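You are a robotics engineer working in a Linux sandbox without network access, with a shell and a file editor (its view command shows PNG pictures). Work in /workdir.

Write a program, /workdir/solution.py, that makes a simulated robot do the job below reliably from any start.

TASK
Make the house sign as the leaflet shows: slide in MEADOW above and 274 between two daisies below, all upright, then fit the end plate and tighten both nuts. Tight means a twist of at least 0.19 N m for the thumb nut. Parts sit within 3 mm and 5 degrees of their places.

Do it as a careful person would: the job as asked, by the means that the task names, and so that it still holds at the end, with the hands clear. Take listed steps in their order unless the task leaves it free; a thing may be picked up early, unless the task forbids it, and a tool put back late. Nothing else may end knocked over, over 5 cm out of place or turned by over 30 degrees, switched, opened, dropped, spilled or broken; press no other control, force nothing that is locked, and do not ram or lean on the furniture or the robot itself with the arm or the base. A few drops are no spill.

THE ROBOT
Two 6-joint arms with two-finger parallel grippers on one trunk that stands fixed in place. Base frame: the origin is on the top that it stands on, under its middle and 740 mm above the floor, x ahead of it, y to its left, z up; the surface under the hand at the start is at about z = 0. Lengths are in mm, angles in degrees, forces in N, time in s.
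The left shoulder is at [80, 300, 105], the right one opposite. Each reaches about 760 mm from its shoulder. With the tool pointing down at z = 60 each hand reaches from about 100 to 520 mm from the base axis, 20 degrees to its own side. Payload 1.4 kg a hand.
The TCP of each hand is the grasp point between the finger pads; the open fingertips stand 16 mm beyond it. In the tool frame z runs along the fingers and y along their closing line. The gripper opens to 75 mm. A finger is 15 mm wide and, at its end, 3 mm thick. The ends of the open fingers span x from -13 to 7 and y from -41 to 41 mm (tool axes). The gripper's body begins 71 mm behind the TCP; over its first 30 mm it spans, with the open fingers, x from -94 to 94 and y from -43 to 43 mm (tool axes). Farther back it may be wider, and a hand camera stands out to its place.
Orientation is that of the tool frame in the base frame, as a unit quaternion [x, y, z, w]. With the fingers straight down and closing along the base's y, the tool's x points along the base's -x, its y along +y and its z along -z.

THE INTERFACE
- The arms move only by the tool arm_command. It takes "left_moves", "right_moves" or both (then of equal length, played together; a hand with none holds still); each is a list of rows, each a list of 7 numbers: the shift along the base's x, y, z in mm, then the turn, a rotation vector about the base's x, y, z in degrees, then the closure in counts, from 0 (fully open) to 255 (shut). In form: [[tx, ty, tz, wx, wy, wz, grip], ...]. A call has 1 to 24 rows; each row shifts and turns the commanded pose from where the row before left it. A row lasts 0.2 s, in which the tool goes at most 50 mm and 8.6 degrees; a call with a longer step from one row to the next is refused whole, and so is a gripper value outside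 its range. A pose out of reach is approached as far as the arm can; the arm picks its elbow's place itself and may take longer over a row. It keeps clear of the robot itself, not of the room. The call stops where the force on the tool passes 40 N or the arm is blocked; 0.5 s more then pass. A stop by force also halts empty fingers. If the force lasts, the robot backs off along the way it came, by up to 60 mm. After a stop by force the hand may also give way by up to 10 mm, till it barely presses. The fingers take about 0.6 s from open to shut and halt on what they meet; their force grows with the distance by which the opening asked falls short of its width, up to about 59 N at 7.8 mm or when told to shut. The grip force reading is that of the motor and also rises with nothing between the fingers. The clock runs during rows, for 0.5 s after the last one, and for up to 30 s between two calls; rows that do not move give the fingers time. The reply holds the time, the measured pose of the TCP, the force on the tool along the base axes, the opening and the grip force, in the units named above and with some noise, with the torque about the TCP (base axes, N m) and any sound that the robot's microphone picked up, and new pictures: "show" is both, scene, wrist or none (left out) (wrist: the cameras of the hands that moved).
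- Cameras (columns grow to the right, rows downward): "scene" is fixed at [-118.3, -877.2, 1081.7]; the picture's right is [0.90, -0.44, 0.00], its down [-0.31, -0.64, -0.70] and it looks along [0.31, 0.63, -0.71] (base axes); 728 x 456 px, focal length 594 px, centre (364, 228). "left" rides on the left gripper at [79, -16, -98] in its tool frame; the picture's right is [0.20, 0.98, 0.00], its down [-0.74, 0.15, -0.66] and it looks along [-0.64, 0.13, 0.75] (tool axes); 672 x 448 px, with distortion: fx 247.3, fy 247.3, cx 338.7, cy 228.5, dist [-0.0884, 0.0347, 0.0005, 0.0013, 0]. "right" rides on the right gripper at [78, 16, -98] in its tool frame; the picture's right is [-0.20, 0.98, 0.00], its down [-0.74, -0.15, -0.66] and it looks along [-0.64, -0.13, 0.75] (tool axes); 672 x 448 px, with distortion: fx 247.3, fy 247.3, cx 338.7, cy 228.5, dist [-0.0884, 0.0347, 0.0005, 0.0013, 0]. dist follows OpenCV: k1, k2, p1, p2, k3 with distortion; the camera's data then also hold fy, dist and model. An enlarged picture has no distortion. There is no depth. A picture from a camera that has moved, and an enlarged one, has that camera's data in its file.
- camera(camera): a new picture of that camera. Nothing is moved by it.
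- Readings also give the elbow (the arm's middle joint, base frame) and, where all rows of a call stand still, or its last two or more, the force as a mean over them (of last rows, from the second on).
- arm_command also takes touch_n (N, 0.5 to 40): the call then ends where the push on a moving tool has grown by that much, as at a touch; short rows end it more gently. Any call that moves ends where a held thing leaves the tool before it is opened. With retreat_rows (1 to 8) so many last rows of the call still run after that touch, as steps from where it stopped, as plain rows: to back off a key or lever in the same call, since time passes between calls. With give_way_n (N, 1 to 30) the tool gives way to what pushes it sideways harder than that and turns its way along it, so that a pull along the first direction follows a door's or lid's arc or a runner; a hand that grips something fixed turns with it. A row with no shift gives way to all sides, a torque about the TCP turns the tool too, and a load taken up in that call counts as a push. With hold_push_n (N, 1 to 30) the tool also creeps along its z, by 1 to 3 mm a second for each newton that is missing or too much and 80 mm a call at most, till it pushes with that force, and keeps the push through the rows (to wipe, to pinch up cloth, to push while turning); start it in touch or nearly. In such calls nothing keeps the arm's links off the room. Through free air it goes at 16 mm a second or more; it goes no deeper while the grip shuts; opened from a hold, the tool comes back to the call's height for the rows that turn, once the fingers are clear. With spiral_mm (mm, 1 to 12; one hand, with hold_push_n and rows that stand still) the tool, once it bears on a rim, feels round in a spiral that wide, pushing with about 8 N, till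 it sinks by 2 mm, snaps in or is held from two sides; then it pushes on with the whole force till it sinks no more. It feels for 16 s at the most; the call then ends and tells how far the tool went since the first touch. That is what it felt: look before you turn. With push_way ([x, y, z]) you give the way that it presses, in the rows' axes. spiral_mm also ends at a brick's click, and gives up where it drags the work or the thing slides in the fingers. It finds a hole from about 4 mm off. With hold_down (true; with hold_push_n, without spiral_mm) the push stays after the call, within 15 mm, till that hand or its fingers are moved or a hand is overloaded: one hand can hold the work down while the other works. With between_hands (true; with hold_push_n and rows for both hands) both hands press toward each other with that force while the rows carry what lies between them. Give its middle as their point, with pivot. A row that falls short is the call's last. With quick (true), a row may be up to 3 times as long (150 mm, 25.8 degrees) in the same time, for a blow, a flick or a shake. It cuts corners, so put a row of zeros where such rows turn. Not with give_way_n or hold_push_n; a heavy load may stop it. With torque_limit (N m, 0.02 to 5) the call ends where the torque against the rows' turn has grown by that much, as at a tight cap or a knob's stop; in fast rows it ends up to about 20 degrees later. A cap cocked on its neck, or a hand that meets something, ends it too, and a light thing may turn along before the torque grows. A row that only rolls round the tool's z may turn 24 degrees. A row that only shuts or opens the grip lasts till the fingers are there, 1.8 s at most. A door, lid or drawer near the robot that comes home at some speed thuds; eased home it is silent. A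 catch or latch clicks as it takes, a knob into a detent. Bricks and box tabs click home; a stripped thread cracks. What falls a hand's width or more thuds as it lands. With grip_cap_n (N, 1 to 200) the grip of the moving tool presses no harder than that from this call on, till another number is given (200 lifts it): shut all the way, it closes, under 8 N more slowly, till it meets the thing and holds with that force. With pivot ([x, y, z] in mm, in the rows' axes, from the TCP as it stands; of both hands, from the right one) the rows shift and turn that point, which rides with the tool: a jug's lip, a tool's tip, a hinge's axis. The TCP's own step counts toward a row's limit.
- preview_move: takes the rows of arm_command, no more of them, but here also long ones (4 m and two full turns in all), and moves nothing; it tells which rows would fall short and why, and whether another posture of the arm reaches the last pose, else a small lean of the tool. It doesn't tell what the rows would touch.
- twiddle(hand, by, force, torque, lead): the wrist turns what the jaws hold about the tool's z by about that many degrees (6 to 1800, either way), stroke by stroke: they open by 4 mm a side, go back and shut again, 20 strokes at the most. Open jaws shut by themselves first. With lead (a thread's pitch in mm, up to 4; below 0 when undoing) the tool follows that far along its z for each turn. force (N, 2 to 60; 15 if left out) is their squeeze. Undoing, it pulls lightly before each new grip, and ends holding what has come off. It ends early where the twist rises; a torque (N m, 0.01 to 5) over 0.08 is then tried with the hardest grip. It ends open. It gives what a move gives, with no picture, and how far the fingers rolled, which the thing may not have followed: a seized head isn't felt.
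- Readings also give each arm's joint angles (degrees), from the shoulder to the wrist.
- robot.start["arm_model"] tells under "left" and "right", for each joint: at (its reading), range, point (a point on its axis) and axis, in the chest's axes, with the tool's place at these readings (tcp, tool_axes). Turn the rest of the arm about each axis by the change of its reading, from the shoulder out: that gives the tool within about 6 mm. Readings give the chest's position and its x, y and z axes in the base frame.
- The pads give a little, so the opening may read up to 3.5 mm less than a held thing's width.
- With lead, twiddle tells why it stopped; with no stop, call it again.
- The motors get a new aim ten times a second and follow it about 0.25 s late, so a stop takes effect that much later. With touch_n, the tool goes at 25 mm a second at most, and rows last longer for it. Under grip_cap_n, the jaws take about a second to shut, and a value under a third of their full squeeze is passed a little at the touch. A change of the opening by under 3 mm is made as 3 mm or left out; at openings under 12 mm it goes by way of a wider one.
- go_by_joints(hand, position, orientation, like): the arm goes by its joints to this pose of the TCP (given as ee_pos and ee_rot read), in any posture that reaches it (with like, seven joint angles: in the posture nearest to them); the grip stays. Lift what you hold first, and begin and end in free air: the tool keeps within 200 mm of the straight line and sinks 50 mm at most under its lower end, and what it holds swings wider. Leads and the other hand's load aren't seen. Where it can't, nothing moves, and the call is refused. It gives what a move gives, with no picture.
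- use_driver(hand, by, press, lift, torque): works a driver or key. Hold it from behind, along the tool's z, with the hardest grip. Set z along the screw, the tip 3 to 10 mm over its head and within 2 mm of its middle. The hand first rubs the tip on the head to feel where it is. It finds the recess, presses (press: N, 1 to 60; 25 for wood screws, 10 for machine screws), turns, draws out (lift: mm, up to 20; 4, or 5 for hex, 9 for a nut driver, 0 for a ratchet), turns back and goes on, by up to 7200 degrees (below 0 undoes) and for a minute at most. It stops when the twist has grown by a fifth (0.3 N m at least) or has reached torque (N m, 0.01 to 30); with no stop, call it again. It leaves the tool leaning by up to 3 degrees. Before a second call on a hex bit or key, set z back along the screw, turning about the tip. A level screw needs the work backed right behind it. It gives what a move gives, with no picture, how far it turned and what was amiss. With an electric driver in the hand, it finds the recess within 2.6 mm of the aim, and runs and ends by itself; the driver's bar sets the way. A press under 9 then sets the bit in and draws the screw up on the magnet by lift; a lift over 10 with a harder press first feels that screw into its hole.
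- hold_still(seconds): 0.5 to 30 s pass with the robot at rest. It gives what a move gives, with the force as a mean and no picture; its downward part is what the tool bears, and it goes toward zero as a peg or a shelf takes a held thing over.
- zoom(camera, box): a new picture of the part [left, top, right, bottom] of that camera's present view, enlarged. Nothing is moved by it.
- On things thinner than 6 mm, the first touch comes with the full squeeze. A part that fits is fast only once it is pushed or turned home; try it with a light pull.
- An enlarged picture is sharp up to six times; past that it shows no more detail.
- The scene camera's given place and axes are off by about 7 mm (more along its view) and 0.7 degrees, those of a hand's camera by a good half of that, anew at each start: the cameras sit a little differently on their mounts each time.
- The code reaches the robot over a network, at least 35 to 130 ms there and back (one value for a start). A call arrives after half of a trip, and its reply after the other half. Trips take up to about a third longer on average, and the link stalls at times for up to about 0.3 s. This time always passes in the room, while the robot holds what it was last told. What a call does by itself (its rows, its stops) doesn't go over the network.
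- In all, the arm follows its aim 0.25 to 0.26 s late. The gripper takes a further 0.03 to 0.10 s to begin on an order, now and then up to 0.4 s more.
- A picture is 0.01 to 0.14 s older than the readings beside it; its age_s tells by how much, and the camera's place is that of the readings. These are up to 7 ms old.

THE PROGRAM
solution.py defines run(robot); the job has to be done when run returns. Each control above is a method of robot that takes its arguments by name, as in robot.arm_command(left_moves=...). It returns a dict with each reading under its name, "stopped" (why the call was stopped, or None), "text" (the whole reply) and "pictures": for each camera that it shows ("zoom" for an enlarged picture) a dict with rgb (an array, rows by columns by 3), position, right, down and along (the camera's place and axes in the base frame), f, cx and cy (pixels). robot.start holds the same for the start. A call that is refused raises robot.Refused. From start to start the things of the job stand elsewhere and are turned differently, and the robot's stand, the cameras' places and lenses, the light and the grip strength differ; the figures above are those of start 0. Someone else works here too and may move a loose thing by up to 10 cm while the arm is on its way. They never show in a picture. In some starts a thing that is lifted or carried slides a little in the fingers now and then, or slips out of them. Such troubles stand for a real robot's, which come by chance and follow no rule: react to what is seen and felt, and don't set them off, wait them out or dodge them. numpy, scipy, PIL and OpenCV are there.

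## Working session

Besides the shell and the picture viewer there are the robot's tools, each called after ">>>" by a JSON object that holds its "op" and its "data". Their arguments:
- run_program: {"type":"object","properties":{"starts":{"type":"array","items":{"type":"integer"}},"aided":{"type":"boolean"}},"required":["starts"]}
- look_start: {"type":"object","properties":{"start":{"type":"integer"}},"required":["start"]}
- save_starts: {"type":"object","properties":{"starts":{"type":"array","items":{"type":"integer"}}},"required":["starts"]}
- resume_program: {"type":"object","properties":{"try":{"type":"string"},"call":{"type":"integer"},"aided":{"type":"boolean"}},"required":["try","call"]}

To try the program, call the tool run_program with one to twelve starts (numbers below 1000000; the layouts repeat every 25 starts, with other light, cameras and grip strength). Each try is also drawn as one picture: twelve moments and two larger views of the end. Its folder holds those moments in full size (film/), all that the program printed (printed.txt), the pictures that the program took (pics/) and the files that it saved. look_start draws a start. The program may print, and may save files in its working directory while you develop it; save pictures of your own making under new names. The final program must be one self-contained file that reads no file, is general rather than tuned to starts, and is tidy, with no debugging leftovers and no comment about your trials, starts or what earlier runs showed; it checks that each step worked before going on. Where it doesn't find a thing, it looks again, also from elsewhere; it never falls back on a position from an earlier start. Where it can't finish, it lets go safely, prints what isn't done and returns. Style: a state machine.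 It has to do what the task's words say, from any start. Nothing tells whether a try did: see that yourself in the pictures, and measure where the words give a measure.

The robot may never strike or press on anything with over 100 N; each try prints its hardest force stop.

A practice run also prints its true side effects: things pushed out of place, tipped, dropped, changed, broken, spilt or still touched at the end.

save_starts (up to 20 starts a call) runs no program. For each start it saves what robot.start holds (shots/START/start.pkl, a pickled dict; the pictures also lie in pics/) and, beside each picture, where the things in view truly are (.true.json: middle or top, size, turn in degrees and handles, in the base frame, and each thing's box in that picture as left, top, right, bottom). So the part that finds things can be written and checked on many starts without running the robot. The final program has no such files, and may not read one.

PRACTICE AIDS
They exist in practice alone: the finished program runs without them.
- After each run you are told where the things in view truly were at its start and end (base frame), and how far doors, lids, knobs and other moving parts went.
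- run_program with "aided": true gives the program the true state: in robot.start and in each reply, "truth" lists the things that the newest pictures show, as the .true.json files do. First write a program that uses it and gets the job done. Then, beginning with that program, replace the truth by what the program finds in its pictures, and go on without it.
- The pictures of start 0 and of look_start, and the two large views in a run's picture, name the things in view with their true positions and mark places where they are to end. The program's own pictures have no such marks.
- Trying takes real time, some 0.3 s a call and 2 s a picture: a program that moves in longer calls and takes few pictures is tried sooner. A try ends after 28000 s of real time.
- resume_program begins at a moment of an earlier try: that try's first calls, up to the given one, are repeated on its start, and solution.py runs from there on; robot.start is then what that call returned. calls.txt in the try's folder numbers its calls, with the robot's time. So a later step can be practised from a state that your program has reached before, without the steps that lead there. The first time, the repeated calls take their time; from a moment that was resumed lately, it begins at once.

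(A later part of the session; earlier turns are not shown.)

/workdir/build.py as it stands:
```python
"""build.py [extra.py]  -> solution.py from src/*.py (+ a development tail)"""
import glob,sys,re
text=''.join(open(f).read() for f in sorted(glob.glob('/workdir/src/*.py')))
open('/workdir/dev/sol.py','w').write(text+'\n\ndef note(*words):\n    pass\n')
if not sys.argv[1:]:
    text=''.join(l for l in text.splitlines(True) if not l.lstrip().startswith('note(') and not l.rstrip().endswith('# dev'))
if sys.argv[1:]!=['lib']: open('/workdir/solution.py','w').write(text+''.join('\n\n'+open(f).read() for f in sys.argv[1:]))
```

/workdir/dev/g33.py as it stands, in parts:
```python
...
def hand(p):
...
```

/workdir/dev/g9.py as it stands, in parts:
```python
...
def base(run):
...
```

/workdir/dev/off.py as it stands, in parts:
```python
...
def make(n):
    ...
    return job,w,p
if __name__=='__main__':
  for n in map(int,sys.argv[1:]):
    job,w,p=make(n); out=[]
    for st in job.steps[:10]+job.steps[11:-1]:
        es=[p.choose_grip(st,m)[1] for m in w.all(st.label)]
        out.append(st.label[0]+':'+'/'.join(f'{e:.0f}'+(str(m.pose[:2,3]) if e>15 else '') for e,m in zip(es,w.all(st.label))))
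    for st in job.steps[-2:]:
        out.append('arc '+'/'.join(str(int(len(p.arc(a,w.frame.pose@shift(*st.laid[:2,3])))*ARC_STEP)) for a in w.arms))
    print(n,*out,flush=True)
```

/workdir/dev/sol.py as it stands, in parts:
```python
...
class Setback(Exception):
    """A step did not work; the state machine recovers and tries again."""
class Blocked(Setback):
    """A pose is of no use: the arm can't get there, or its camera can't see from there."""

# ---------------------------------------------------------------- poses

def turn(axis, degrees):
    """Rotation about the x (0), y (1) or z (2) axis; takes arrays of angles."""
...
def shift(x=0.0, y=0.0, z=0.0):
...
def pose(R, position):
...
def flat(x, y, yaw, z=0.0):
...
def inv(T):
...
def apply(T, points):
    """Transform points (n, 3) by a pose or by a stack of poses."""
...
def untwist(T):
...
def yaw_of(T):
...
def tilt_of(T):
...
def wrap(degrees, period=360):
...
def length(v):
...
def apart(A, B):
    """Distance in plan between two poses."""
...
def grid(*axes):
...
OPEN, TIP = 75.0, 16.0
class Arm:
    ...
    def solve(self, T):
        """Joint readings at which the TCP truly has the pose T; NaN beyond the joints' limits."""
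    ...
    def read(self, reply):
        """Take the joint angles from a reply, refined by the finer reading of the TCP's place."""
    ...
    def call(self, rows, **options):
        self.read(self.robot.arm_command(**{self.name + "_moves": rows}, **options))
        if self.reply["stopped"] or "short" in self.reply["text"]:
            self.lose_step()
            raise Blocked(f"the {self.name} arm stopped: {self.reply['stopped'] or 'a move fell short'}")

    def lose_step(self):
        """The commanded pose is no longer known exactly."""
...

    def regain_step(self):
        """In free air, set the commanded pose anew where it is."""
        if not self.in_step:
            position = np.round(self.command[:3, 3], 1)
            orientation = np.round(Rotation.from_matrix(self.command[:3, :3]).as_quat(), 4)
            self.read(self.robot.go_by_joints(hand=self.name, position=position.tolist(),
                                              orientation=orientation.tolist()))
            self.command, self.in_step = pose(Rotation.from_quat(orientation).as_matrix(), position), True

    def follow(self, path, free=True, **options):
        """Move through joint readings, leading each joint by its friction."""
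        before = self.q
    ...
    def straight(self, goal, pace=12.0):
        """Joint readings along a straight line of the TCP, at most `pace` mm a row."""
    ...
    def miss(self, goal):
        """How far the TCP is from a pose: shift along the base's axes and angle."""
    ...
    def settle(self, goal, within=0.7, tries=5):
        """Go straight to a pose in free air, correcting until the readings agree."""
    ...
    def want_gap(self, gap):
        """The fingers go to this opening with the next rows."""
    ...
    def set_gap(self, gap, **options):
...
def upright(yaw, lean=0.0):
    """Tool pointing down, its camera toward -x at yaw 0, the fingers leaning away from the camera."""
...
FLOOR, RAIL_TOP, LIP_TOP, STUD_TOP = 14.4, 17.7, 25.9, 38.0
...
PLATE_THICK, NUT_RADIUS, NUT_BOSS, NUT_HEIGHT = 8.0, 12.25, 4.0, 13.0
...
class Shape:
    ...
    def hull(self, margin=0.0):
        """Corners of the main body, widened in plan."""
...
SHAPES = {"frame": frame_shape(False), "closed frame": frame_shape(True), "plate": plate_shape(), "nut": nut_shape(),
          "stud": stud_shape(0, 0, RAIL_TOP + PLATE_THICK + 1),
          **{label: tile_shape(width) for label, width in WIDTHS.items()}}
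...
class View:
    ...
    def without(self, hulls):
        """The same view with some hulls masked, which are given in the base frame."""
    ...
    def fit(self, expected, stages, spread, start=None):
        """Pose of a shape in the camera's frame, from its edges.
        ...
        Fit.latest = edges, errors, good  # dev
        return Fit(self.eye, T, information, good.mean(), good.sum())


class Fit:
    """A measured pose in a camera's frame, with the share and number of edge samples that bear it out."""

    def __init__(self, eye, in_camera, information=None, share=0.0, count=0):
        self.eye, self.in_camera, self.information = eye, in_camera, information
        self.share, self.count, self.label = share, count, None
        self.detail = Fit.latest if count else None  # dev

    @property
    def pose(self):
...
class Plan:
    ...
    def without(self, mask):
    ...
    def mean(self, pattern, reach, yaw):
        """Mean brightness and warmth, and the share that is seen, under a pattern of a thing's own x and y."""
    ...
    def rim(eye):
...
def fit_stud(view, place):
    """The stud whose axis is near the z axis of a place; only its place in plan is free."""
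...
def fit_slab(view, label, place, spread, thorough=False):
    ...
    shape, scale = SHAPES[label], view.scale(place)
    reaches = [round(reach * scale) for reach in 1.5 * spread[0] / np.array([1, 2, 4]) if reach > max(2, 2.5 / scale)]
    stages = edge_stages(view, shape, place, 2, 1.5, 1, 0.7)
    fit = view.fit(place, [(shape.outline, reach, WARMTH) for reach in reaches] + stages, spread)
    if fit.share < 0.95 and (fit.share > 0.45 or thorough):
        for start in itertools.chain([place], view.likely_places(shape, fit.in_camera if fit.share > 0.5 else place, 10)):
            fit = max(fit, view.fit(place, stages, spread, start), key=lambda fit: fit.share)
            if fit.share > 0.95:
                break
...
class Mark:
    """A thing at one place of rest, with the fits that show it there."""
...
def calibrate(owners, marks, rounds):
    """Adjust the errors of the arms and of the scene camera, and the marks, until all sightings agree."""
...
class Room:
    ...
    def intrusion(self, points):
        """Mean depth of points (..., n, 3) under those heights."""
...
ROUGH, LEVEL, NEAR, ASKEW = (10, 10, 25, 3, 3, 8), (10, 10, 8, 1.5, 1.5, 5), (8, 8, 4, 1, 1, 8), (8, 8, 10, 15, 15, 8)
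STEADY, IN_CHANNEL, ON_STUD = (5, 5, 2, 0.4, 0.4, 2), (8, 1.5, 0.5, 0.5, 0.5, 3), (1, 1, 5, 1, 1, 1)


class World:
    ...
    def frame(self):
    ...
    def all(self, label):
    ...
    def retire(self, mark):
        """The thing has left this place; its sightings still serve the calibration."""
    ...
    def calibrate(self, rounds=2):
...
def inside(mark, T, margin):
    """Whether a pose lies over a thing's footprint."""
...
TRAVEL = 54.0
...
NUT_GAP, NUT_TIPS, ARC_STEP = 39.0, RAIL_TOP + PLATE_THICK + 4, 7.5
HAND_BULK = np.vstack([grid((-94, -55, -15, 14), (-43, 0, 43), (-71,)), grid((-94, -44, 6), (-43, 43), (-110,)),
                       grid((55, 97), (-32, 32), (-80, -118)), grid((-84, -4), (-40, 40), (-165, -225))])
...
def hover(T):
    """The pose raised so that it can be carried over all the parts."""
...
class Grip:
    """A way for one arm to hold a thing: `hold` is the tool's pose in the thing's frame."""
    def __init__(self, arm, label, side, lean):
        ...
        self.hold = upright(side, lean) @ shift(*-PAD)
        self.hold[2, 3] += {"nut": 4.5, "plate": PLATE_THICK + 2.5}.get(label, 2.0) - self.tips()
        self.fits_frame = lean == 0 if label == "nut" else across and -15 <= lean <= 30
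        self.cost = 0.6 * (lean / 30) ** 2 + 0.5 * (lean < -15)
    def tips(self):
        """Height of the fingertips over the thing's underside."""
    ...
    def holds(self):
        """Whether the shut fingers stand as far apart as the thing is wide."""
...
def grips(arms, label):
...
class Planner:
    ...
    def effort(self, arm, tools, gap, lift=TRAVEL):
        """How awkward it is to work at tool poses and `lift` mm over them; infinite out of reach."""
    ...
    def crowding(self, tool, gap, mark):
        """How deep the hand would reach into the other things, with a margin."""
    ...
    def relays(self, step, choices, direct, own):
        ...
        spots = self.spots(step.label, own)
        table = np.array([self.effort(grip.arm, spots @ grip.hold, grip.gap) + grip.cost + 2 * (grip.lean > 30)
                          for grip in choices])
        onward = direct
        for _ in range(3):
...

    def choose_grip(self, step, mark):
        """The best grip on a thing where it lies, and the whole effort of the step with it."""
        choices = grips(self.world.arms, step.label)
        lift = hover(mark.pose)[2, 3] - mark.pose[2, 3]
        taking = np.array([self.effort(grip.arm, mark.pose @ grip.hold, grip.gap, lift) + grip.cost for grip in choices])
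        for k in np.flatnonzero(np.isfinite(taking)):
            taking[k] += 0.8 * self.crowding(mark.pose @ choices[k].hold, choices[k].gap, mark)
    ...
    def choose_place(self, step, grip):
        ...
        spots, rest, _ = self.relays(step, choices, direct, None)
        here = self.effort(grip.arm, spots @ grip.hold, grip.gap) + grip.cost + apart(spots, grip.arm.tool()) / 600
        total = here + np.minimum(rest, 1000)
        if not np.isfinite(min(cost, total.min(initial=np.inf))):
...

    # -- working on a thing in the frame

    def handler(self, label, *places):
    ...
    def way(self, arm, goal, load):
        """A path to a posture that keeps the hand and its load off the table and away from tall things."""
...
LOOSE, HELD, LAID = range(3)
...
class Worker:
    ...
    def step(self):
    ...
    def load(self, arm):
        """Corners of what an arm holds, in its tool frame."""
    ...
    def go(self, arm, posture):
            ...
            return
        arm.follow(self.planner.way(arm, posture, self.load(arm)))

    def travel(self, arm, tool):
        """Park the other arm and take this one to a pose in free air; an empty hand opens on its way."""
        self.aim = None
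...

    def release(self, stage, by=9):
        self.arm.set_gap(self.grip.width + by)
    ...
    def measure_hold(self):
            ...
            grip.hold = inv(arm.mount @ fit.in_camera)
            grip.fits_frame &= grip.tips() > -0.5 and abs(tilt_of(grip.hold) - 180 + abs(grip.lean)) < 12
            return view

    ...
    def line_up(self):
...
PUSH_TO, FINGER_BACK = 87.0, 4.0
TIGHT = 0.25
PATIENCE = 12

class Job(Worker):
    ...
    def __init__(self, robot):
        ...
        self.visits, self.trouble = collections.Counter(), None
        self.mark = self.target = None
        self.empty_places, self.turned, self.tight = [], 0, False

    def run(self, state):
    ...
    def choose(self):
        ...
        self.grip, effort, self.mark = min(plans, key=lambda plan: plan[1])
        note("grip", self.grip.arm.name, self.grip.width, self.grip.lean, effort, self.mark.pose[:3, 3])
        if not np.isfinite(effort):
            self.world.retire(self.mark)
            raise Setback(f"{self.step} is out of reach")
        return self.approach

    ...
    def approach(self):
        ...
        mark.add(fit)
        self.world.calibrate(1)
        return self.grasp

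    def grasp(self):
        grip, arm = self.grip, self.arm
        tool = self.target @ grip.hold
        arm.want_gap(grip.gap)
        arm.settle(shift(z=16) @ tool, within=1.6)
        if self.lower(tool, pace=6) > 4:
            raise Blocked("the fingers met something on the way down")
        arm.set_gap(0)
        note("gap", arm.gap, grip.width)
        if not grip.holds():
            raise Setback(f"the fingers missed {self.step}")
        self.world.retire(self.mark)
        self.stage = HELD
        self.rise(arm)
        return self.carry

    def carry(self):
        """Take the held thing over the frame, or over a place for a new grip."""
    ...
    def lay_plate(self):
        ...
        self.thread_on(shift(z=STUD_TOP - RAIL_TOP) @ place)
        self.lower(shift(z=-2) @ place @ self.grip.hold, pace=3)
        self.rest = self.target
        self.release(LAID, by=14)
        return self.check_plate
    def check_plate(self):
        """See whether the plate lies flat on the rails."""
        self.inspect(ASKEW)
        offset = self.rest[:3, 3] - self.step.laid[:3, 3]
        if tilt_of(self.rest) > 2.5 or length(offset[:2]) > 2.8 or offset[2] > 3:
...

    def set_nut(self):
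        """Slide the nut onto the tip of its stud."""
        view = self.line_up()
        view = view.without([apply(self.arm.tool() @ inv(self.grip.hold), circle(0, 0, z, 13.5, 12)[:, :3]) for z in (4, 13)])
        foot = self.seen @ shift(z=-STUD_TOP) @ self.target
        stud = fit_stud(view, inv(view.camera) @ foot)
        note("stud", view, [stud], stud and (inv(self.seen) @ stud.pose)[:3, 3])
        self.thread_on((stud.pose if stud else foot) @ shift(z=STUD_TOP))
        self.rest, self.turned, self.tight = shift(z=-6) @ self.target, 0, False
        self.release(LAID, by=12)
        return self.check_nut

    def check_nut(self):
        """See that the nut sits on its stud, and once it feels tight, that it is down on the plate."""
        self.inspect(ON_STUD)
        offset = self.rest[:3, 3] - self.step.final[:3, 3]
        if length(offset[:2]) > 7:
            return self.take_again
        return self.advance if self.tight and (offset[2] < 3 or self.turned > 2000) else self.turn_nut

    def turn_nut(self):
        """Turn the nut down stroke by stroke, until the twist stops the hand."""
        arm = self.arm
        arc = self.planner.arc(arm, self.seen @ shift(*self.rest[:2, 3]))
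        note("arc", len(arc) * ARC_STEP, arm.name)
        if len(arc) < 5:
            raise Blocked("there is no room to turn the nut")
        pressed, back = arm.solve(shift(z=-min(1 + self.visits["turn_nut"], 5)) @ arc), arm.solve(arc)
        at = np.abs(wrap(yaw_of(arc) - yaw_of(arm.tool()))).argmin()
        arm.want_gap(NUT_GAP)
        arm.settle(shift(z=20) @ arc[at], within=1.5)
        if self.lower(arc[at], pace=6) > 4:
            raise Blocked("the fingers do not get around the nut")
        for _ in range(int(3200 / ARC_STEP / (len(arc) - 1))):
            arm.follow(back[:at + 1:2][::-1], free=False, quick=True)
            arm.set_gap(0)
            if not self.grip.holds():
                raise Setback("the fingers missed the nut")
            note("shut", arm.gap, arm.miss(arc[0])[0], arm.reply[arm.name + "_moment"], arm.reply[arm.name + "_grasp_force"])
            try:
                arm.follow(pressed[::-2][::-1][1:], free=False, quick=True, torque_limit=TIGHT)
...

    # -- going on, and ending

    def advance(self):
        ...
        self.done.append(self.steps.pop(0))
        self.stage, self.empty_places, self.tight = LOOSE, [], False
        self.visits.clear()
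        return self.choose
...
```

View /workdir/tmp/m.png

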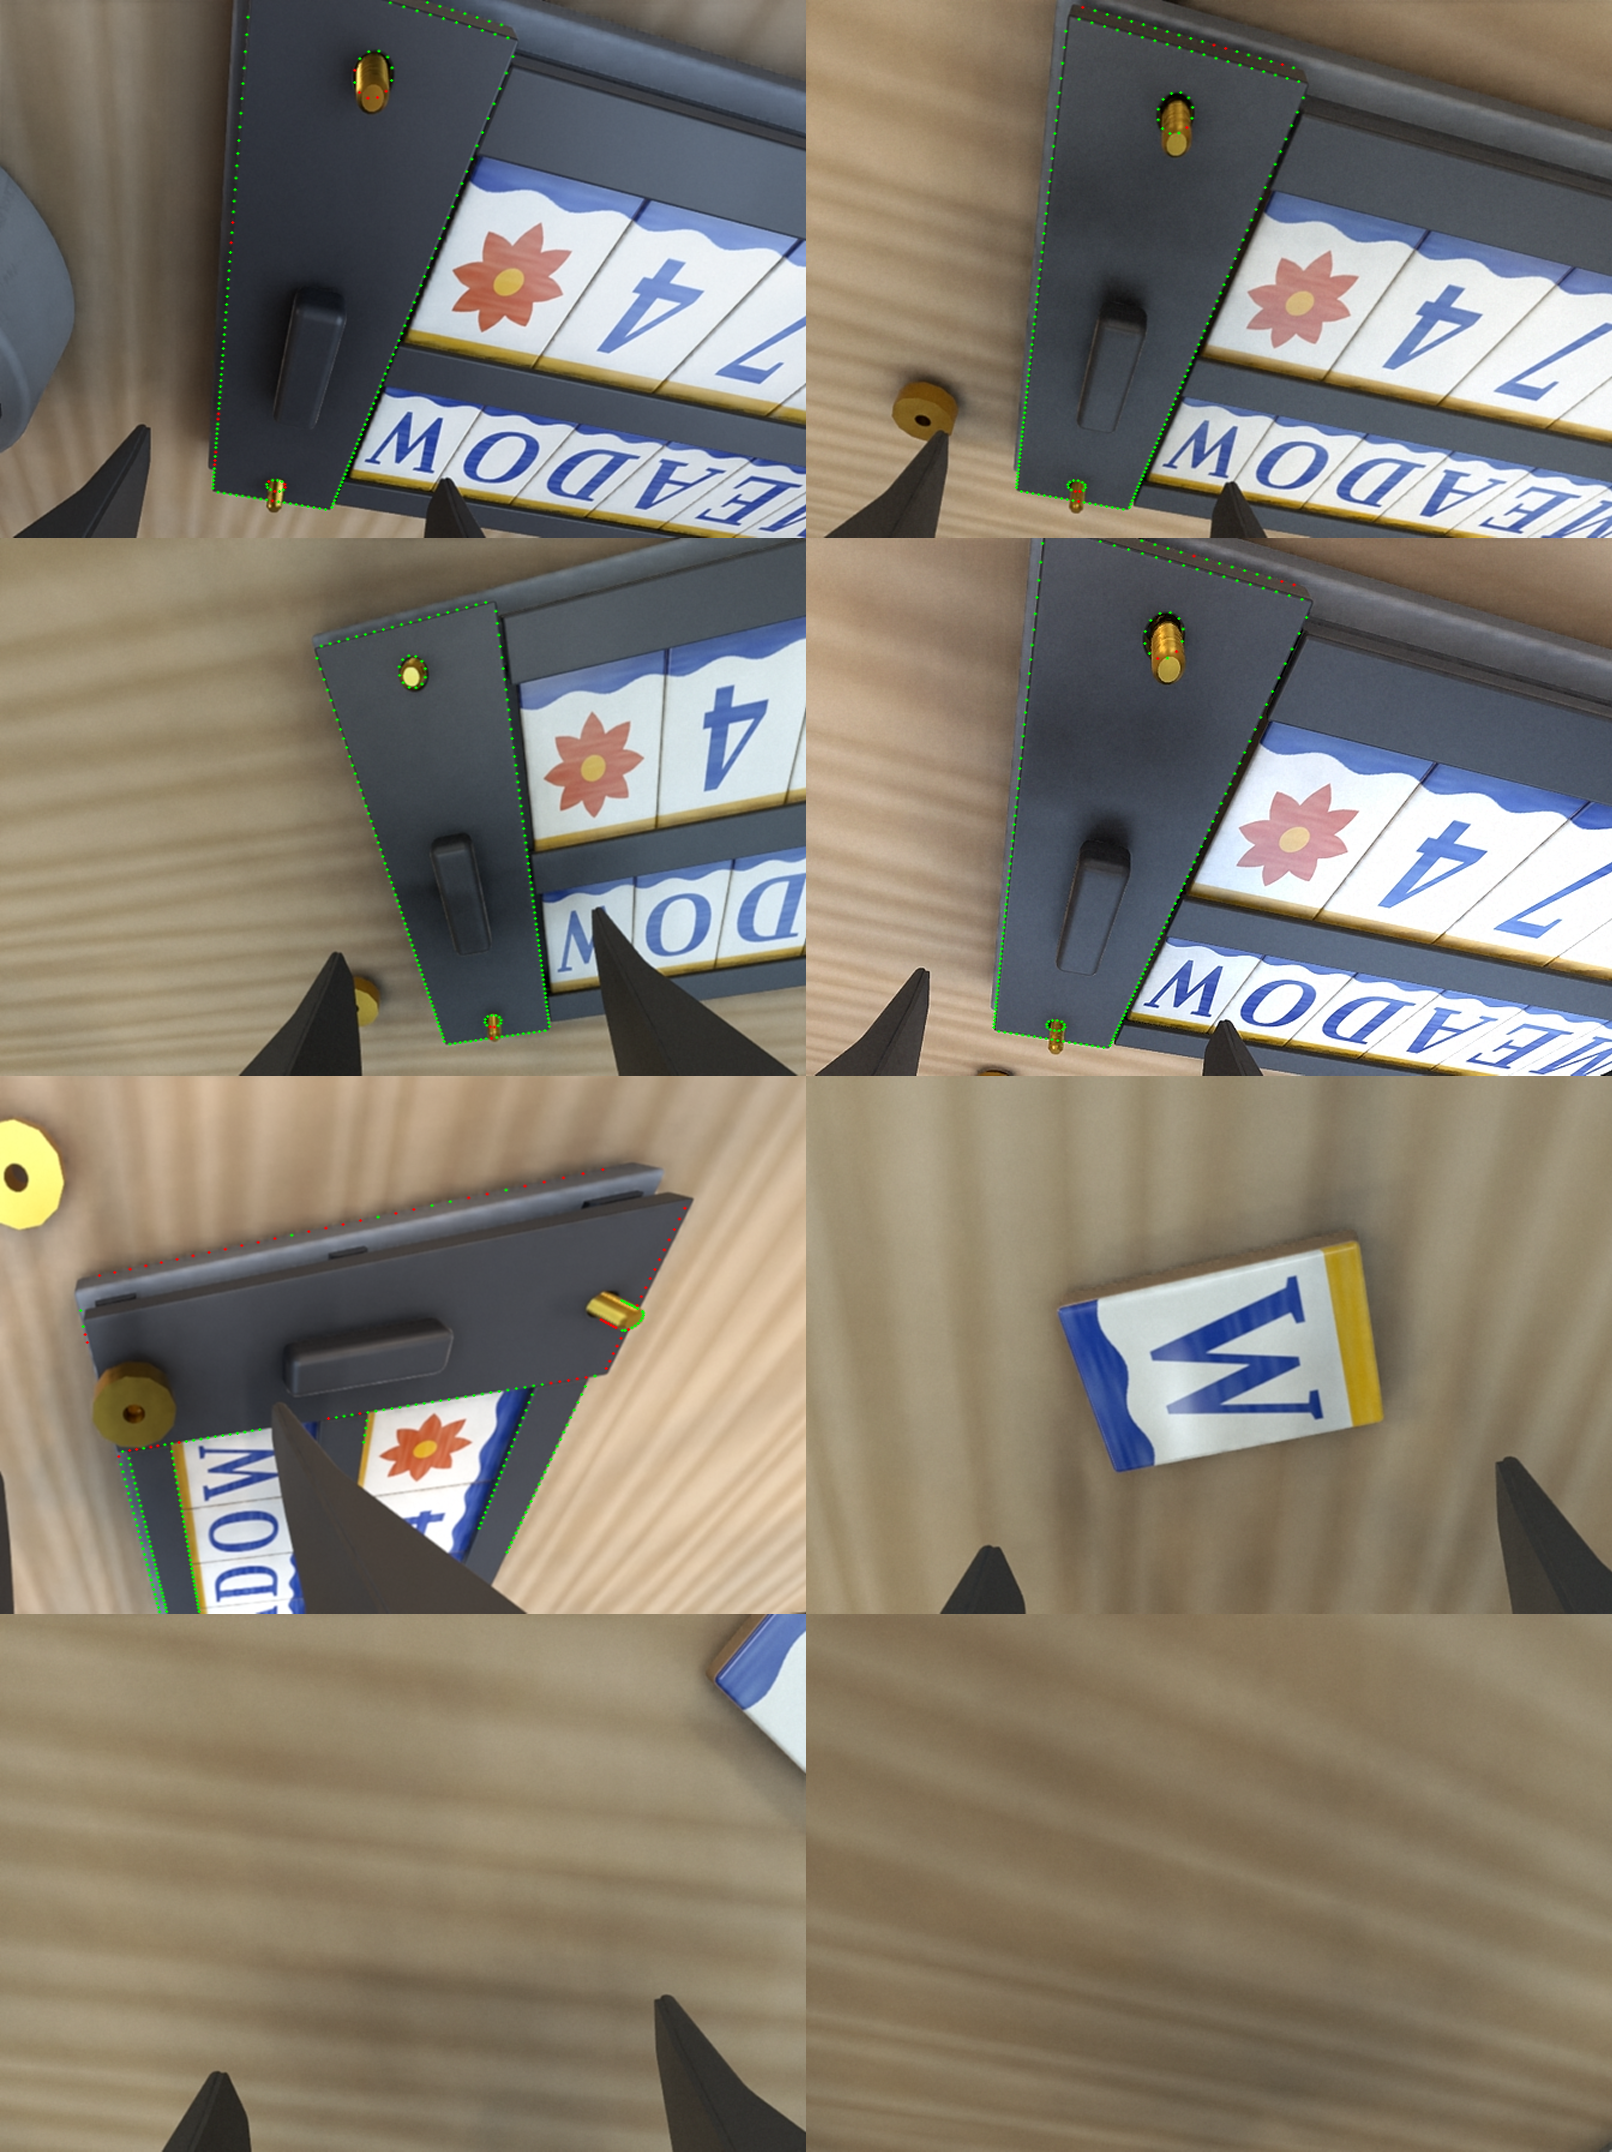

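```bash
cd /workdir && cat > dev/ed.py <<'E'
def sub(f,a,b):
    f='/workdir/src/'+[n for n in __import__('os').listdir('/workdir/src') if n.startswith(f)][0]
    s=open(f).read(); assert s.count(a)==1,(f,a,s.count(a)); open(f,'w').write(s.replace(a,b))
def between(f,a,b,new):
    f='/workdir/src/'+[n for n in __import__('os').listdir('/workdir/src') if n.startswith(f)][0]
    s=open(f).read(); assert s.count(a)==1,(f,a,s.count(a)); i=s.index(a); j=s.index(b,i); open(f,'w').write(s[:i]+new+s[j:])
E
cd dev && python - <<'E'
from ed import *
# merit
sub('d','''        return Fit(self.eye, T, information, good.mean(), good.sum())
''','''        offset = untwist(inv(expected) @ T)
        return Fit(self.eye, T, information, good.mean(), good.sum(), offset @ prior @ offset)
''')
sub('d','''    """A measured pose in a camera's frame, with the share and number of edge samples that bear it out."""

    def __init__(self, eye, in_camera, information=None, share=0.0, count=0):
        self.eye, self.in_camera, self.information = eye, in_camera, information
        self.share, self.count, self.label = share, count, None
''','''    """A measured pose in a camera's frame, with the share and number of edge samples that bear it out.

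    Its merit is that share, less some for the surprise of finding the thing there."""

    def __init__(self, eye, in_camera, information=None, share=0.0, count=0, surprise=0.0):
        self.eye, self.in_camera, self.information, self.label = eye, in_camera, information, None
        self.share, self.count, self.merit = share, count, share - 0.01 * surprise
''')
sub('e','''    if fit.share < 0.95 and (fit.share > 0.45 or thorough):''','''    if fit.merit < 0.94 and (fit.share > 0.45 or thorough):''')
sub('e','''key=lambda fit: fit.share)
            if fit.share > 0.95:''','''key=lambda fit: fit.merit)
            if fit.merit > 0.94:''')
sub('e','''    reaches = [round(reach * scale) for reach in 1.5 * spread[0] / np.array([1, 2, 4]) if reach > max(2, 2.5 / scale)]
''','''    reaches = [round(reach * scale) for reach in 1.5 * spread[0] / np.array([1, 2, 4]) if reach > max(2, 2.5 / scale)]
''')
sub('f','''STEADY, IN_CHANNEL, ON_STUD = (5, 5, 2, 0.4, 0.4, 2), (8, 1.5, 0.5, 0.5, 0.5, 3), (1, 1, 5, 1, 1, 1)
''','''STEADY, IN_CHANNEL = (5, 5, 2, 0.4, 0.4, 2), (8, 1.5, 0.5, 0.5, 0.5, 3)
ON_STUD, ON_STUDS = (1, 1, 5, 1, 1, 1), (1, 1, 5, 3, 8, 1)
''')
# arm
sub('b','''        if self.reply["stopped"] or "short" in self.reply["text"]:
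            self.lose_step()
            raise Blocked(f"the {self.name} arm stopped: {self.reply['stopped'] or 'a move fell short'}")
''','''        why = self.reply["stopped"] or ("a move fell short" if "short" in self.reply["text"] else None)
        if why:
            self.lose_step()
            raise (Resisted if "torque grew" in why else Blocked)(f"the {self.name} arm stopped: {why}")
''')
sub('a','''

# ---------------------------------------------------------------- poses''','''

class Resisted(Setback):
    """A turn has ended at its torque limit."""


# ---------------------------------------------------------------- poses''')
between('b','''    def regain_step(self):''','''    def follow(''','''    def regain_step(self):
        """In free air, set the commanded pose anew where it is; close to its body the robot may refuse that."""
        if self.in_step:
            return
        position = np.round(self.command[:3, 3], 1)
        orientation = np.round(Rotation.from_matrix(self.command[:3, :3]).as_quat(), 4)
        with contextlib.suppress(self.robot.Refused):
            self.read(self.robot.go_by_joints(hand=self.name, position=position.tolist(), orientation=orientation.tolist()))
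            self.command, self.in_step = pose(Rotation.from_quat(orientation).as_matrix(), position), True

''')
sub('h','''        arm.follow(self.planner.way(arm, posture, self.load(arm)))

''','''        arm.follow(self.planner.way(arm, posture, self.load(arm)))
        arm.regain_step()

''')
# grips
sub('g','''        self.hold[2, 3] += {"nut": 4.5, "plate": PLATE_THICK + 2.5}.get(label, 2.0) - self.tips()
''','''        self.level = {"nut": 4.5, "plate": PLATE_THICK + 2.5}.get(label, 2.0)
        self.hold[2, 3] += self.level - self.tips()
''')
sub('h','''            grip.fits_frame &= grip.tips() > -0.5 and abs(tilt_of(grip.hold) - 180 + abs(grip.lean)) < 12
''','''            grip.fits_frame &= -0.5 < grip.tips() < grip.level + 4.5 and abs(tilt_of(grip.hold) - 180 + abs(grip.lean)) < 12
''')
sub('g','''    def choose_grip(self, step, mark):
        """The best grip on a thing where it lies, and the whole effort of the step with it."""
        choices = grips(self.world.arms, step.label)
        lift = hover(mark.pose)[2, 3] - mark.pose[2, 3]
        taking = np.array([self.effort(grip.arm, mark.pose @ grip.hold, grip.gap, lift) + grip.cost for grip in choices])
''','''    def taking(self, choices, places, lift=TRAVEL):
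        """Effort of taking a thing at places with each of some grips."""
        return np.array([self.effort(grip.arm, places @ grip.hold, grip.gap, lift) + grip.cost for grip in choices])

    def choose_grip(self, step, mark):
        """The best grip on a thing where it lies, and the whole effort of the step with it."""
        choices = grips(self.world.arms, step.label)
        taking = self.taking(choices, mark.pose, hover(mark.pose)[2, 3] - mark.pose[2, 3])
''')
sub('g','''        table = np.array([self.effort(grip.arm, spots @ grip.hold, grip.gap) + grip.cost + 2 * (grip.lean > 30)
                          for grip in choices])
''','''        table = self.taking(choices, spots) + [[2 * (grip.lean > 30)] for grip in choices]
''')
sub('g','''        here = self.effort(grip.arm, spots @ grip.hold, grip.gap) + grip.cost + apart(spots, grip.arm.tool()) / 600
''','''        here = self.taking([grip], spots)[0] + apart(spots, grip.arm.tool()) / 600
''')
sub('g','''    # -- working on a thing in the frame
''','''    def choose_drag(self, mark):
        """For a thing too far off to grip well: the shut fingertips on its top, and the pull that brings it in."""
        arm = min(self.world.arms, key=lambda arm: apart(mark.pose, shift(*arm.base)))
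        shape, choices = SHAPES[mark.label], grips(self.world.arms, mark.label)
        x, y = mark.pose[:2, 3] - arm.base[:2]
        if np.hypot(x, y) < 480 or self.taking(choices, mark.pose).min() < 5:
            return None
        outward = flat(*mark.pose[:2, 3], np.degrees(np.arctan2(y, x)))
        spot = apply(inv(mark.pose) @ outward, [8 - shape.half.min(), 0, 0])
        top = max(high[2] for low, high in shape.boxes if (np.abs(spot[:2]) < high[:2] + 3).all())
        leans, rolls = grid(range(10, 61, 10), (-90, -60, 0, 60, 90)).T
        tools = outward @ shift(8 - shape.half.min(), 0, top) @ upright(0, leans) @ turn(2, rolls) @ shift(-2, 0, -TIP)
        cost = self.effort(arm, tools, 0) + leans / 30 + [self.crowding(tool, 0, mark) for tool in tools]
        cost += np.clip(22 - apply(tools, HAND_BULK)[..., 2].min(1), 0, None) / 3
        if not np.isfinite(cost.min()):
            return None
        grip = Grip(arm, mark.label, 0, 0)
        grip.hold = inv(mark.pose) @ tools[cost.argmin()]
        headings, spans = grid(range(-60, 61, 15), range(40, 221, 20)).T
        pulls = -spans[:, None] * (outward @ turn(2, headings))[:, :3, 0]
        trails = shift(*np.moveaxis(np.linspace(0, pulls, 9)[1:], -1, 0))
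        cost = np.minimum(self.taking(choices, trails[-1] @ mark.pose).min(0), 12 + apart(trails[-1] @ mark.pose, shift(*arm.base)) / 50)
        cost += spans / 80 + self.effort(arm, trails[-1] @ mark.pose @ grip.hold, 0)
        cost += 3 * self.world.room.intrusion(apply(trails @ mark.pose, shape.hull(8))).max(0)
        cost += 6 * sum(inside(other, trails @ mark.pose, length(shape.half)).mean(0) + inside(other, trails[-1] @ mark.pose, length(shape.half))
                        for other in self.world.marks if other is not mark)
        return grip, pulls[cost.argmin()]

    # -- working on a thing in the frame
''')
# job
sub('i','''        note("grip", self.grip.arm.name, self.grip.width, self.grip.lean, effort, self.mark.pose[:3, 3])
        if not np.isfinite(effort):
''','''        note("grip", self.grip.arm.name, self.grip.width, self.grip.lean, effort, self.mark.pose[:3, 3])
        may_drag = not isinstance(self.mark, Perch) and (self.visits["drag"] < 3 or not np.isfinite(effort))
        self.grip, self.pull = may_drag and self.planner.choose_drag(self.mark) or (self.grip, None)
        if self.pull is None and not np.isfinite(effort):
''')
sub('i','''        self.world.calibrate(1)
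        return self.grasp

''','''        self.world.calibrate(1)
        return self.grasp if self.pull is None else self.drag

    def drag(self):
        """Press the shut fingertips on the thing and draw it toward the arm."""
        arm, tool = self.arm, self.target @ self.grip.hold
        pressed = shift(z=-min(6 + 3 * self.visits["drag"], 15)) @ tool
        arm.set_gap(0)
        arm.settle(shift(z=14) @ tool, within=2.5)
        path = arm.solve(shift(*np.linspace(0, self.pull, int(length(self.pull) / 10) + 2).T) @ pressed)
        self.world.retire(self.mark)
        self.world.marks.append(Mark(self.mark.label, shift(*self.pull) @ self.target))
        arm.follow(arm.straight(pressed, pace=5), free=False)
        note("pressed", self.pull, *arm.miss(tool), arm.reply[arm.name + "_wrist_force"], 180 - tilt_of(tool))
        arm.follow(path[~np.isnan(path[:, 0])], free=False)
        note("dragged", *arm.miss(shift(*self.pull) @ tool), arm.reply[arm.name + "_wrist_force"])
        self.rise(arm)
        return self.choose

''')
sub('i','''        self.mark = self.target = None
        self.empty_places, self.turned, self.tight = [], 0, False
''','''        self.mark = self.target = self.pull = None
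        self.empty_places, self.turned, self.feel = [], 0, FREE
''')
sub('i','''TIGHT = 0.25
''','''FREE, STIFF, TIGHT = range(3)
STIFF_TWIST, TIGHT_TWIST, FULL_TWIST = 0.25, 0.27, 0.35
''')
sub('i','''        self.lower(shift(z=-2) @ place @ self.grip.hold, pace=3)
        self.rest = self.target
''','''        if self.lower(self.seen @ shift(0.8, 0, -2) @ self.target @ self.grip.hold, pace=3) > 9:
            raise Setback("the end plate does not go down on the studs")
        self.rest = self.target
''')
sub('i','''        self.inspect(ASKEW)
        offset''','''        self.inspect(ON_STUDS)
        offset''')
between('i','''    def set_nut(self):''','''    # -- going on, and ending''','''    def set_nut(self):
        """Slide the nut onto the tip of its stud."""
        view = self.line_up().without([apply(self.arm.tool() @ inv(self.grip.hold), SHAPES["nut"].hull(1.2))])
        foot = self.seen @ shift(z=-STUD_TOP) @ self.target
        stud = fit_stud(view, inv(view.camera) @ foot)
        note("stud", view, [stud], stud and (inv(self.seen) @ stud.pose)[:3, 3])
        if not stud and self.visits["set_nut"] < 3:
            raise Blocked("the stud is not seen")
        self.thread_on((stud.pose if stud else foot) @ shift(z=STUD_TOP))
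        self.rest, self.turned, self.feel = shift(z=-6) @ self.target, 0, FREE
        self.release(LAID, by=12)
        return self.check_nut

    def check_nut(self):
        """See that the nut sits on its stud, and once it feels tight, that it is down on the plate."""
        self.inspect(ON_STUD)
        offset = self.rest[:3, 3] - self.step.final[:3, 3]
        if length(offset[:2]) > 7:
            return self.take_again
        if self.feel == TIGHT and (offset[2] < 3.5 or self.turned > 1800):
            return self.advance
        return self.turn_nut if self.feel == FREE else self.tighten_nut

    def around_nut(self):
        """Bring the open fingers around the nut; the arc of tool poses for turning it, and the index of this one."""
        arm = self.arm
        arc = self.planner.arc(arm, self.seen @ shift(*self.rest[:2, 3]))
        note("arc", len(arc) * ARC_STEP, arm.name)
        if len(arc) < 6:
            raise Blocked("there is no room to turn the nut")
        at = min(np.abs(wrap(yaw_of(arc) - yaw_of(arm.tool()))).argmin(), max(len(arc) - 9, 0))
        self.aim = arm, arc[at]
        arm.want_gap(NUT_GAP)
        arm.settle(shift(z=20) @ arc[at], within=1.5)
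        if self.lower(arc[at], pace=6) > 4:
            raise Blocked("the fingers do not get around the nut")
        return arc, at

    def leave_nut(self, feel):
        self.feel, self.rest = feel, self.step.final
        self.arm.set_gap(NUT_GAP)
        self.rise(self.arm)
        return self.check_nut

    def turn_nut(self):
        """Run the nut down stroke by stroke, until the twist stops the hand."""
        arm, (arc, at), turned = self.arm, self.around_nut(), self.turned
        pressed, back = arm.solve(shift(z=-min(2 + turned // 2500, 5)) @ arc), arm.solve(arc)
        with contextlib.suppress(Resisted):
            while self.turned < turned + 2800:
                self.aim = arm, arc[0]
                arm.set_gap(NUT_GAP)
                arm.follow(back[:at + 1:2][::-1], free=False, quick=True)
                self.pinch()
                self.aim, at = (arm, arc[-1]), len(arc) - 1
                arm.follow(pressed[::-2][::-1][1:], free=False, quick=True, torque_limit=STIFF_TWIST)
                self.turned += at * ARC_STEP
                note("stroke", self.turned, arm.miss(arc[at])[0], arm.reply[arm.name + "_moment"], arm.reply[arm.name + "_wrist_force"], arm.gap)
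        self.turned += np.abs(back - arm.q).max(1).argmin() * ARC_STEP
        if turned + 200 < self.turned < 2800:
            self.visits.clear()
        return self.leave_nut(STIFF)

    def tighten_nut(self):
        """Turn on in small steps and read the twist; the fingers bite hardest once on every facet of the rim."""
        arm, (arc, at), hardest = self.arm, self.around_nut(), 0
        self.pinch()
        for angle in np.arange(3, min(46, (len(arc) - 1 - at) * ARC_STEP + 1), 3):
            arm.follow(arm.solve(arc[at] @ turn(2, [angle])), free=False)
            hardest = max(hardest, arm.reply[arm.name + "_moment"][2])
            note("twist", angle, arm.reply[arm.name + "_moment"], wrap(yaw_of(arm.tool()) - yaw_of(arc[at])) + angle, arm.gap)
            if hardest >= FULL_TWIST:
                break
        return self.leave_nut(TIGHT if hardest >= TIGHT_TWIST else FREE)

''')
sub('i','''        self.stage, self.empty_places, self.tight = LOOSE, [], False
''','''        self.stage, self.empty_places, self.turned, self.feel = LOOSE, [], 0, FREE
''')
sub('i','''        arm.set_gap(0)
        note("gap", arm.gap, grip.width)
        if not grip.holds():
            raise Setback(f"the fingers missed {self.step}")
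''','''        self.pinch()
''')
sub('h','''    def release(self, stage, by=9):''','''    def pinch(self):
        self.arm.set_gap(0)
        note("gap", self.arm.gap, self.grip.width)
        if not self.grip.holds():
            raise Setback(f"the fingers missed {self.step}")

    def release(self, stage, by=9):''')
E
cd .. && python build.py lib && cat > dev/off.py.new <<'E'
E
python - <<'E'
s=open('/workdir/dev/off.py').read()
i=s.index("if __name__")
s=s[:i]+'''if __name__=='__main__':
  for n in map(int,sys.argv[1:]):
    job,w,p=make(n); out=[]; t=time.time()
    for st in job.steps:
        e,m=min(((p.choose_grip(st,m)[1],m) for m in w.all(st.label)),key=lambda x:x[0]); d=p.choose_drag(m)
        out.append(st.label[0]+f':{e:.0f}'+(f'(drag {d[1][:2]} lean {180-tilt_of(d[0].hold):.0f} -> {p.choose_grip(st,Mark(m.label,shift(*d[1])@m.pose))[1]:.0f})' if d else ''))
        w.retire(m)
    for st in job.steps[-2:]:
        out.append('arc '+'/'.join(str(int(len(p.arc(a,w.frame.pose@shift(*st.laid[:2,3])))*ARC_STEP)) for a in w.arms))
    print(n,*out,f'{time.time()-t:.0f}s',flush=True)
'''
open('/workdir/dev/off.py','w').write(s)
E
rm dev/off.py.new; (python dev/off.py $(seq 0 12) > tmp/o1.txt & python dev/off.py $(seq 13 24) > tmp/o2.txt; wait); cat tmp/o1.txt tmp/o2.txt
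```

```text
0 M:2 E:4 A:0 D:3 O:0 W:0 d:0 2:0 7:4 4:1 d:3 p:0 n:0 n:0 arc 240/247 arc 255/240 9s
1 M:1 E:0 A:3 D:0 O:0 W:7 d:1 2:0 7:0 4:5 d:4 p:0 n:1 n:0 arc 240/0 arc 255/52 8s
2 M:0 E:5 A:0 D:4 O:6 W:1 d:0 2:0 7:5 4:0 d:1 p:0 n:4 n:4 arc 67/240 arc 240/247 10s
3 M:4 E:3 A:3 D:3 O:2 W:1 d:0 2:3 7:0 4:4 d:3 p:0 n:0 n:5 arc 255/0 arc 240/0 13s
4 M:1 E:3 A:4 D:4 O:0 W:3 d:6 2:4 7:5 4:1 d:inf(drag [-79. -10.] lean 30 -> 6) p:0 n:1 n:2 arc 247/0 arc 52/0 12s
5 M:3 E:5 A:3 D:0 O:0 W:0 d:0 2:3 7:3 4:3 d:1 p:0 n:1 n:4 arc 247/52 arc 247/240 9s
6 M:0 E:1 A:1 D:0 O:1 W:2 d:0 2:3 7:3 4:3 d:3 p:1 n:0 n:0 arc 105/105 arc 127/127 8s
7 M:1 E:4 A:3 D:1 O:4 W:1 d:1 2:4 7:2 4:6 d:3 p:3 n:1 n:1 arc 97/105 arc 75/22 11s
13 M:0 E:0 A:0 D:0 O:4 W:0 d:0 2:4 7:3 4:0 d:3 p:0 n:1 n:2 arc 240/7 arc 247/240 9sTraceback (most recent call last):
  File "/workdir/dev/off.py", line 22, in <module>
    e,m=min(((p.choose_grip(st,m)[1],m) for m in w.all(st.label)),key=lambda x:x[0]); d=p.choose_drag(m)
        ~~~^^^^^^^^^^^^^^^^^^^^^^^^^^^^^^^^^^^^^^^^^^^^^^^^^^^^^^^^^^^^^^^^^^^^^^^^^
ValueError: min() iterable argument is empty
Traceback (most recent call last):
  File "/workdir/dev/off.py", line 22, in <module>
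    e,m=min(((p.choose_grip(st,m)[1],m) for m in w.all(st.label)),key=lambda x:x[0]); d=p.choose_drag(m)
        ~~~^^^^^^^^^^^^^^^^^^^^^^^^^^^^^^^^^^^^^^^^^^^^^^^^^^^^^^^^^^^^^^^^^^^^^^^^^
ValueError: min() iterable argument is empty
```

```bash
cd /workdir && sed -i 's/^        e,m=min(((p.choose_grip/        if not w.all(st.label): out.append(st.label+":-"); continue\n        e,m=min(((p.choose_grip/' dev/off.py; (python dev/off.py $(seq 8 12) 14 15 16 > tmp/o1.txt & python dev/off.py $(seq 17 24) > tmp/o2.txt; wait); cat tmp/o1.txt tmp/o2.txt
```

```text
8 M:0 E:3 A:0 D:3 O:4 W:0 d:0 2:3 7:0 4:0 daisy:- p:0 n:1 n:0 arc 240/15 arc 247/240 8s
9 M:3 E:8 A:3 D:2 O:0 W:0 d:0 2:0 7:0 4:3 d:8 p:0 n:1 n:0 arc 240/15 arc 247/240 9s
10 M:0 E:7 A:0 D:3 O:0 W:- d:0 2:0 7:inf(drag [-90. -44.] lean 40 -> 4) 4:0 d:5 p:0 n:1 n:2 arc 67/0 arc 247/0 10s
11 M:0 E:18 A:1 D:13 O:3 W:3 d:0 2:0 7:0 4:7 d:7 p:0 n:1 n:1 arc 247/0 arc 247/0 14s
12 M:0 E:7 A:7 D:3 O:inf(drag [-78.  18.] lean 50 -> 8) W:3 d:2 2:0 7:inf(drag [-100.    0.] lean 40 -> 4) 4:6 d:inf(drag [-185.   76.] lean 60 -> 5) p:4 n:3 n:4 arc 247/0 arc 240/0 17s
14 M:1 E:7 A:3 D:0 O:10 W:3 d:0 2:0 7:- 4:1 d:2 p:0 n:2 n:4 arc 240/7 arc 247/247 11s
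15 M:3 E:0 A:1 D:3 O:1 W:1 d:0 2:0 7:7 4:4 d:3 p:1 n:1 n:2 arc 0/247 arc 97/247 13s
16 M:0 E:3 A:1 D:0 O:0 W:0 d:0 2:3 7:0 4:3 d:0 p:0 n:1 n:4 arc 90/67 arc 247/240 7s
17 M:0 E:13 A:2 D:0 O:3 W:0 d:0 2:3 7:1 4:0 d:1 p:1 n:0 n:3 arc 0/240 arc 37/247 9s
18 M:3 E:3 A:0 D:1 O:0 W:0 d:0 2:3 7:3 4:3 d:0 p:0 n:0 n:0 arc 37/240 arc 247/247 11s
19 M:0 E:7 A:0 D:0 O:1 W:1 d:1 2:15 7:7 4:5 d:3 p:0 n:1 n:0 arc 247/0 arc 255/0 10s
20 M:1 E:0 A:inf(drag [-80.   2.] lean 40 -> 4) D:3 O:6 W:3 d:0 2:3 7:1 4:inf(drag [-34. -22.] lean 40 -> 7) daisy:- p:0 n:1 n:0 arc 240/0 arc 247/0 13s
21 M:3 E:0 A:9 D:0 O:0 W:0 d:0 2:1 7:0 4:0 d:2 p:0 n:0 n:0 arc 90/240 arc 240/240 7s
22 M:0 E:- A:3 D:4 O:2 W:0 d:0 2:3 7:3 4:0 d:3 p:0 n:1 n:0 arc 240/7 arc 247/247 12s
23 M:- E:5 A:1 D:3 O:2 W:5 d:2 2:0 7:3 4:0 d:3 p:0 n:0 n:3 arc 0/247 arc 30/255 8s
24 M:3 E:4 A:3 D:0 O:0 W:0 d:3 2:3 7:2 4:3 d:4 p:1 n:0 n:1 arc 105/105 arc 82/52 8s
```

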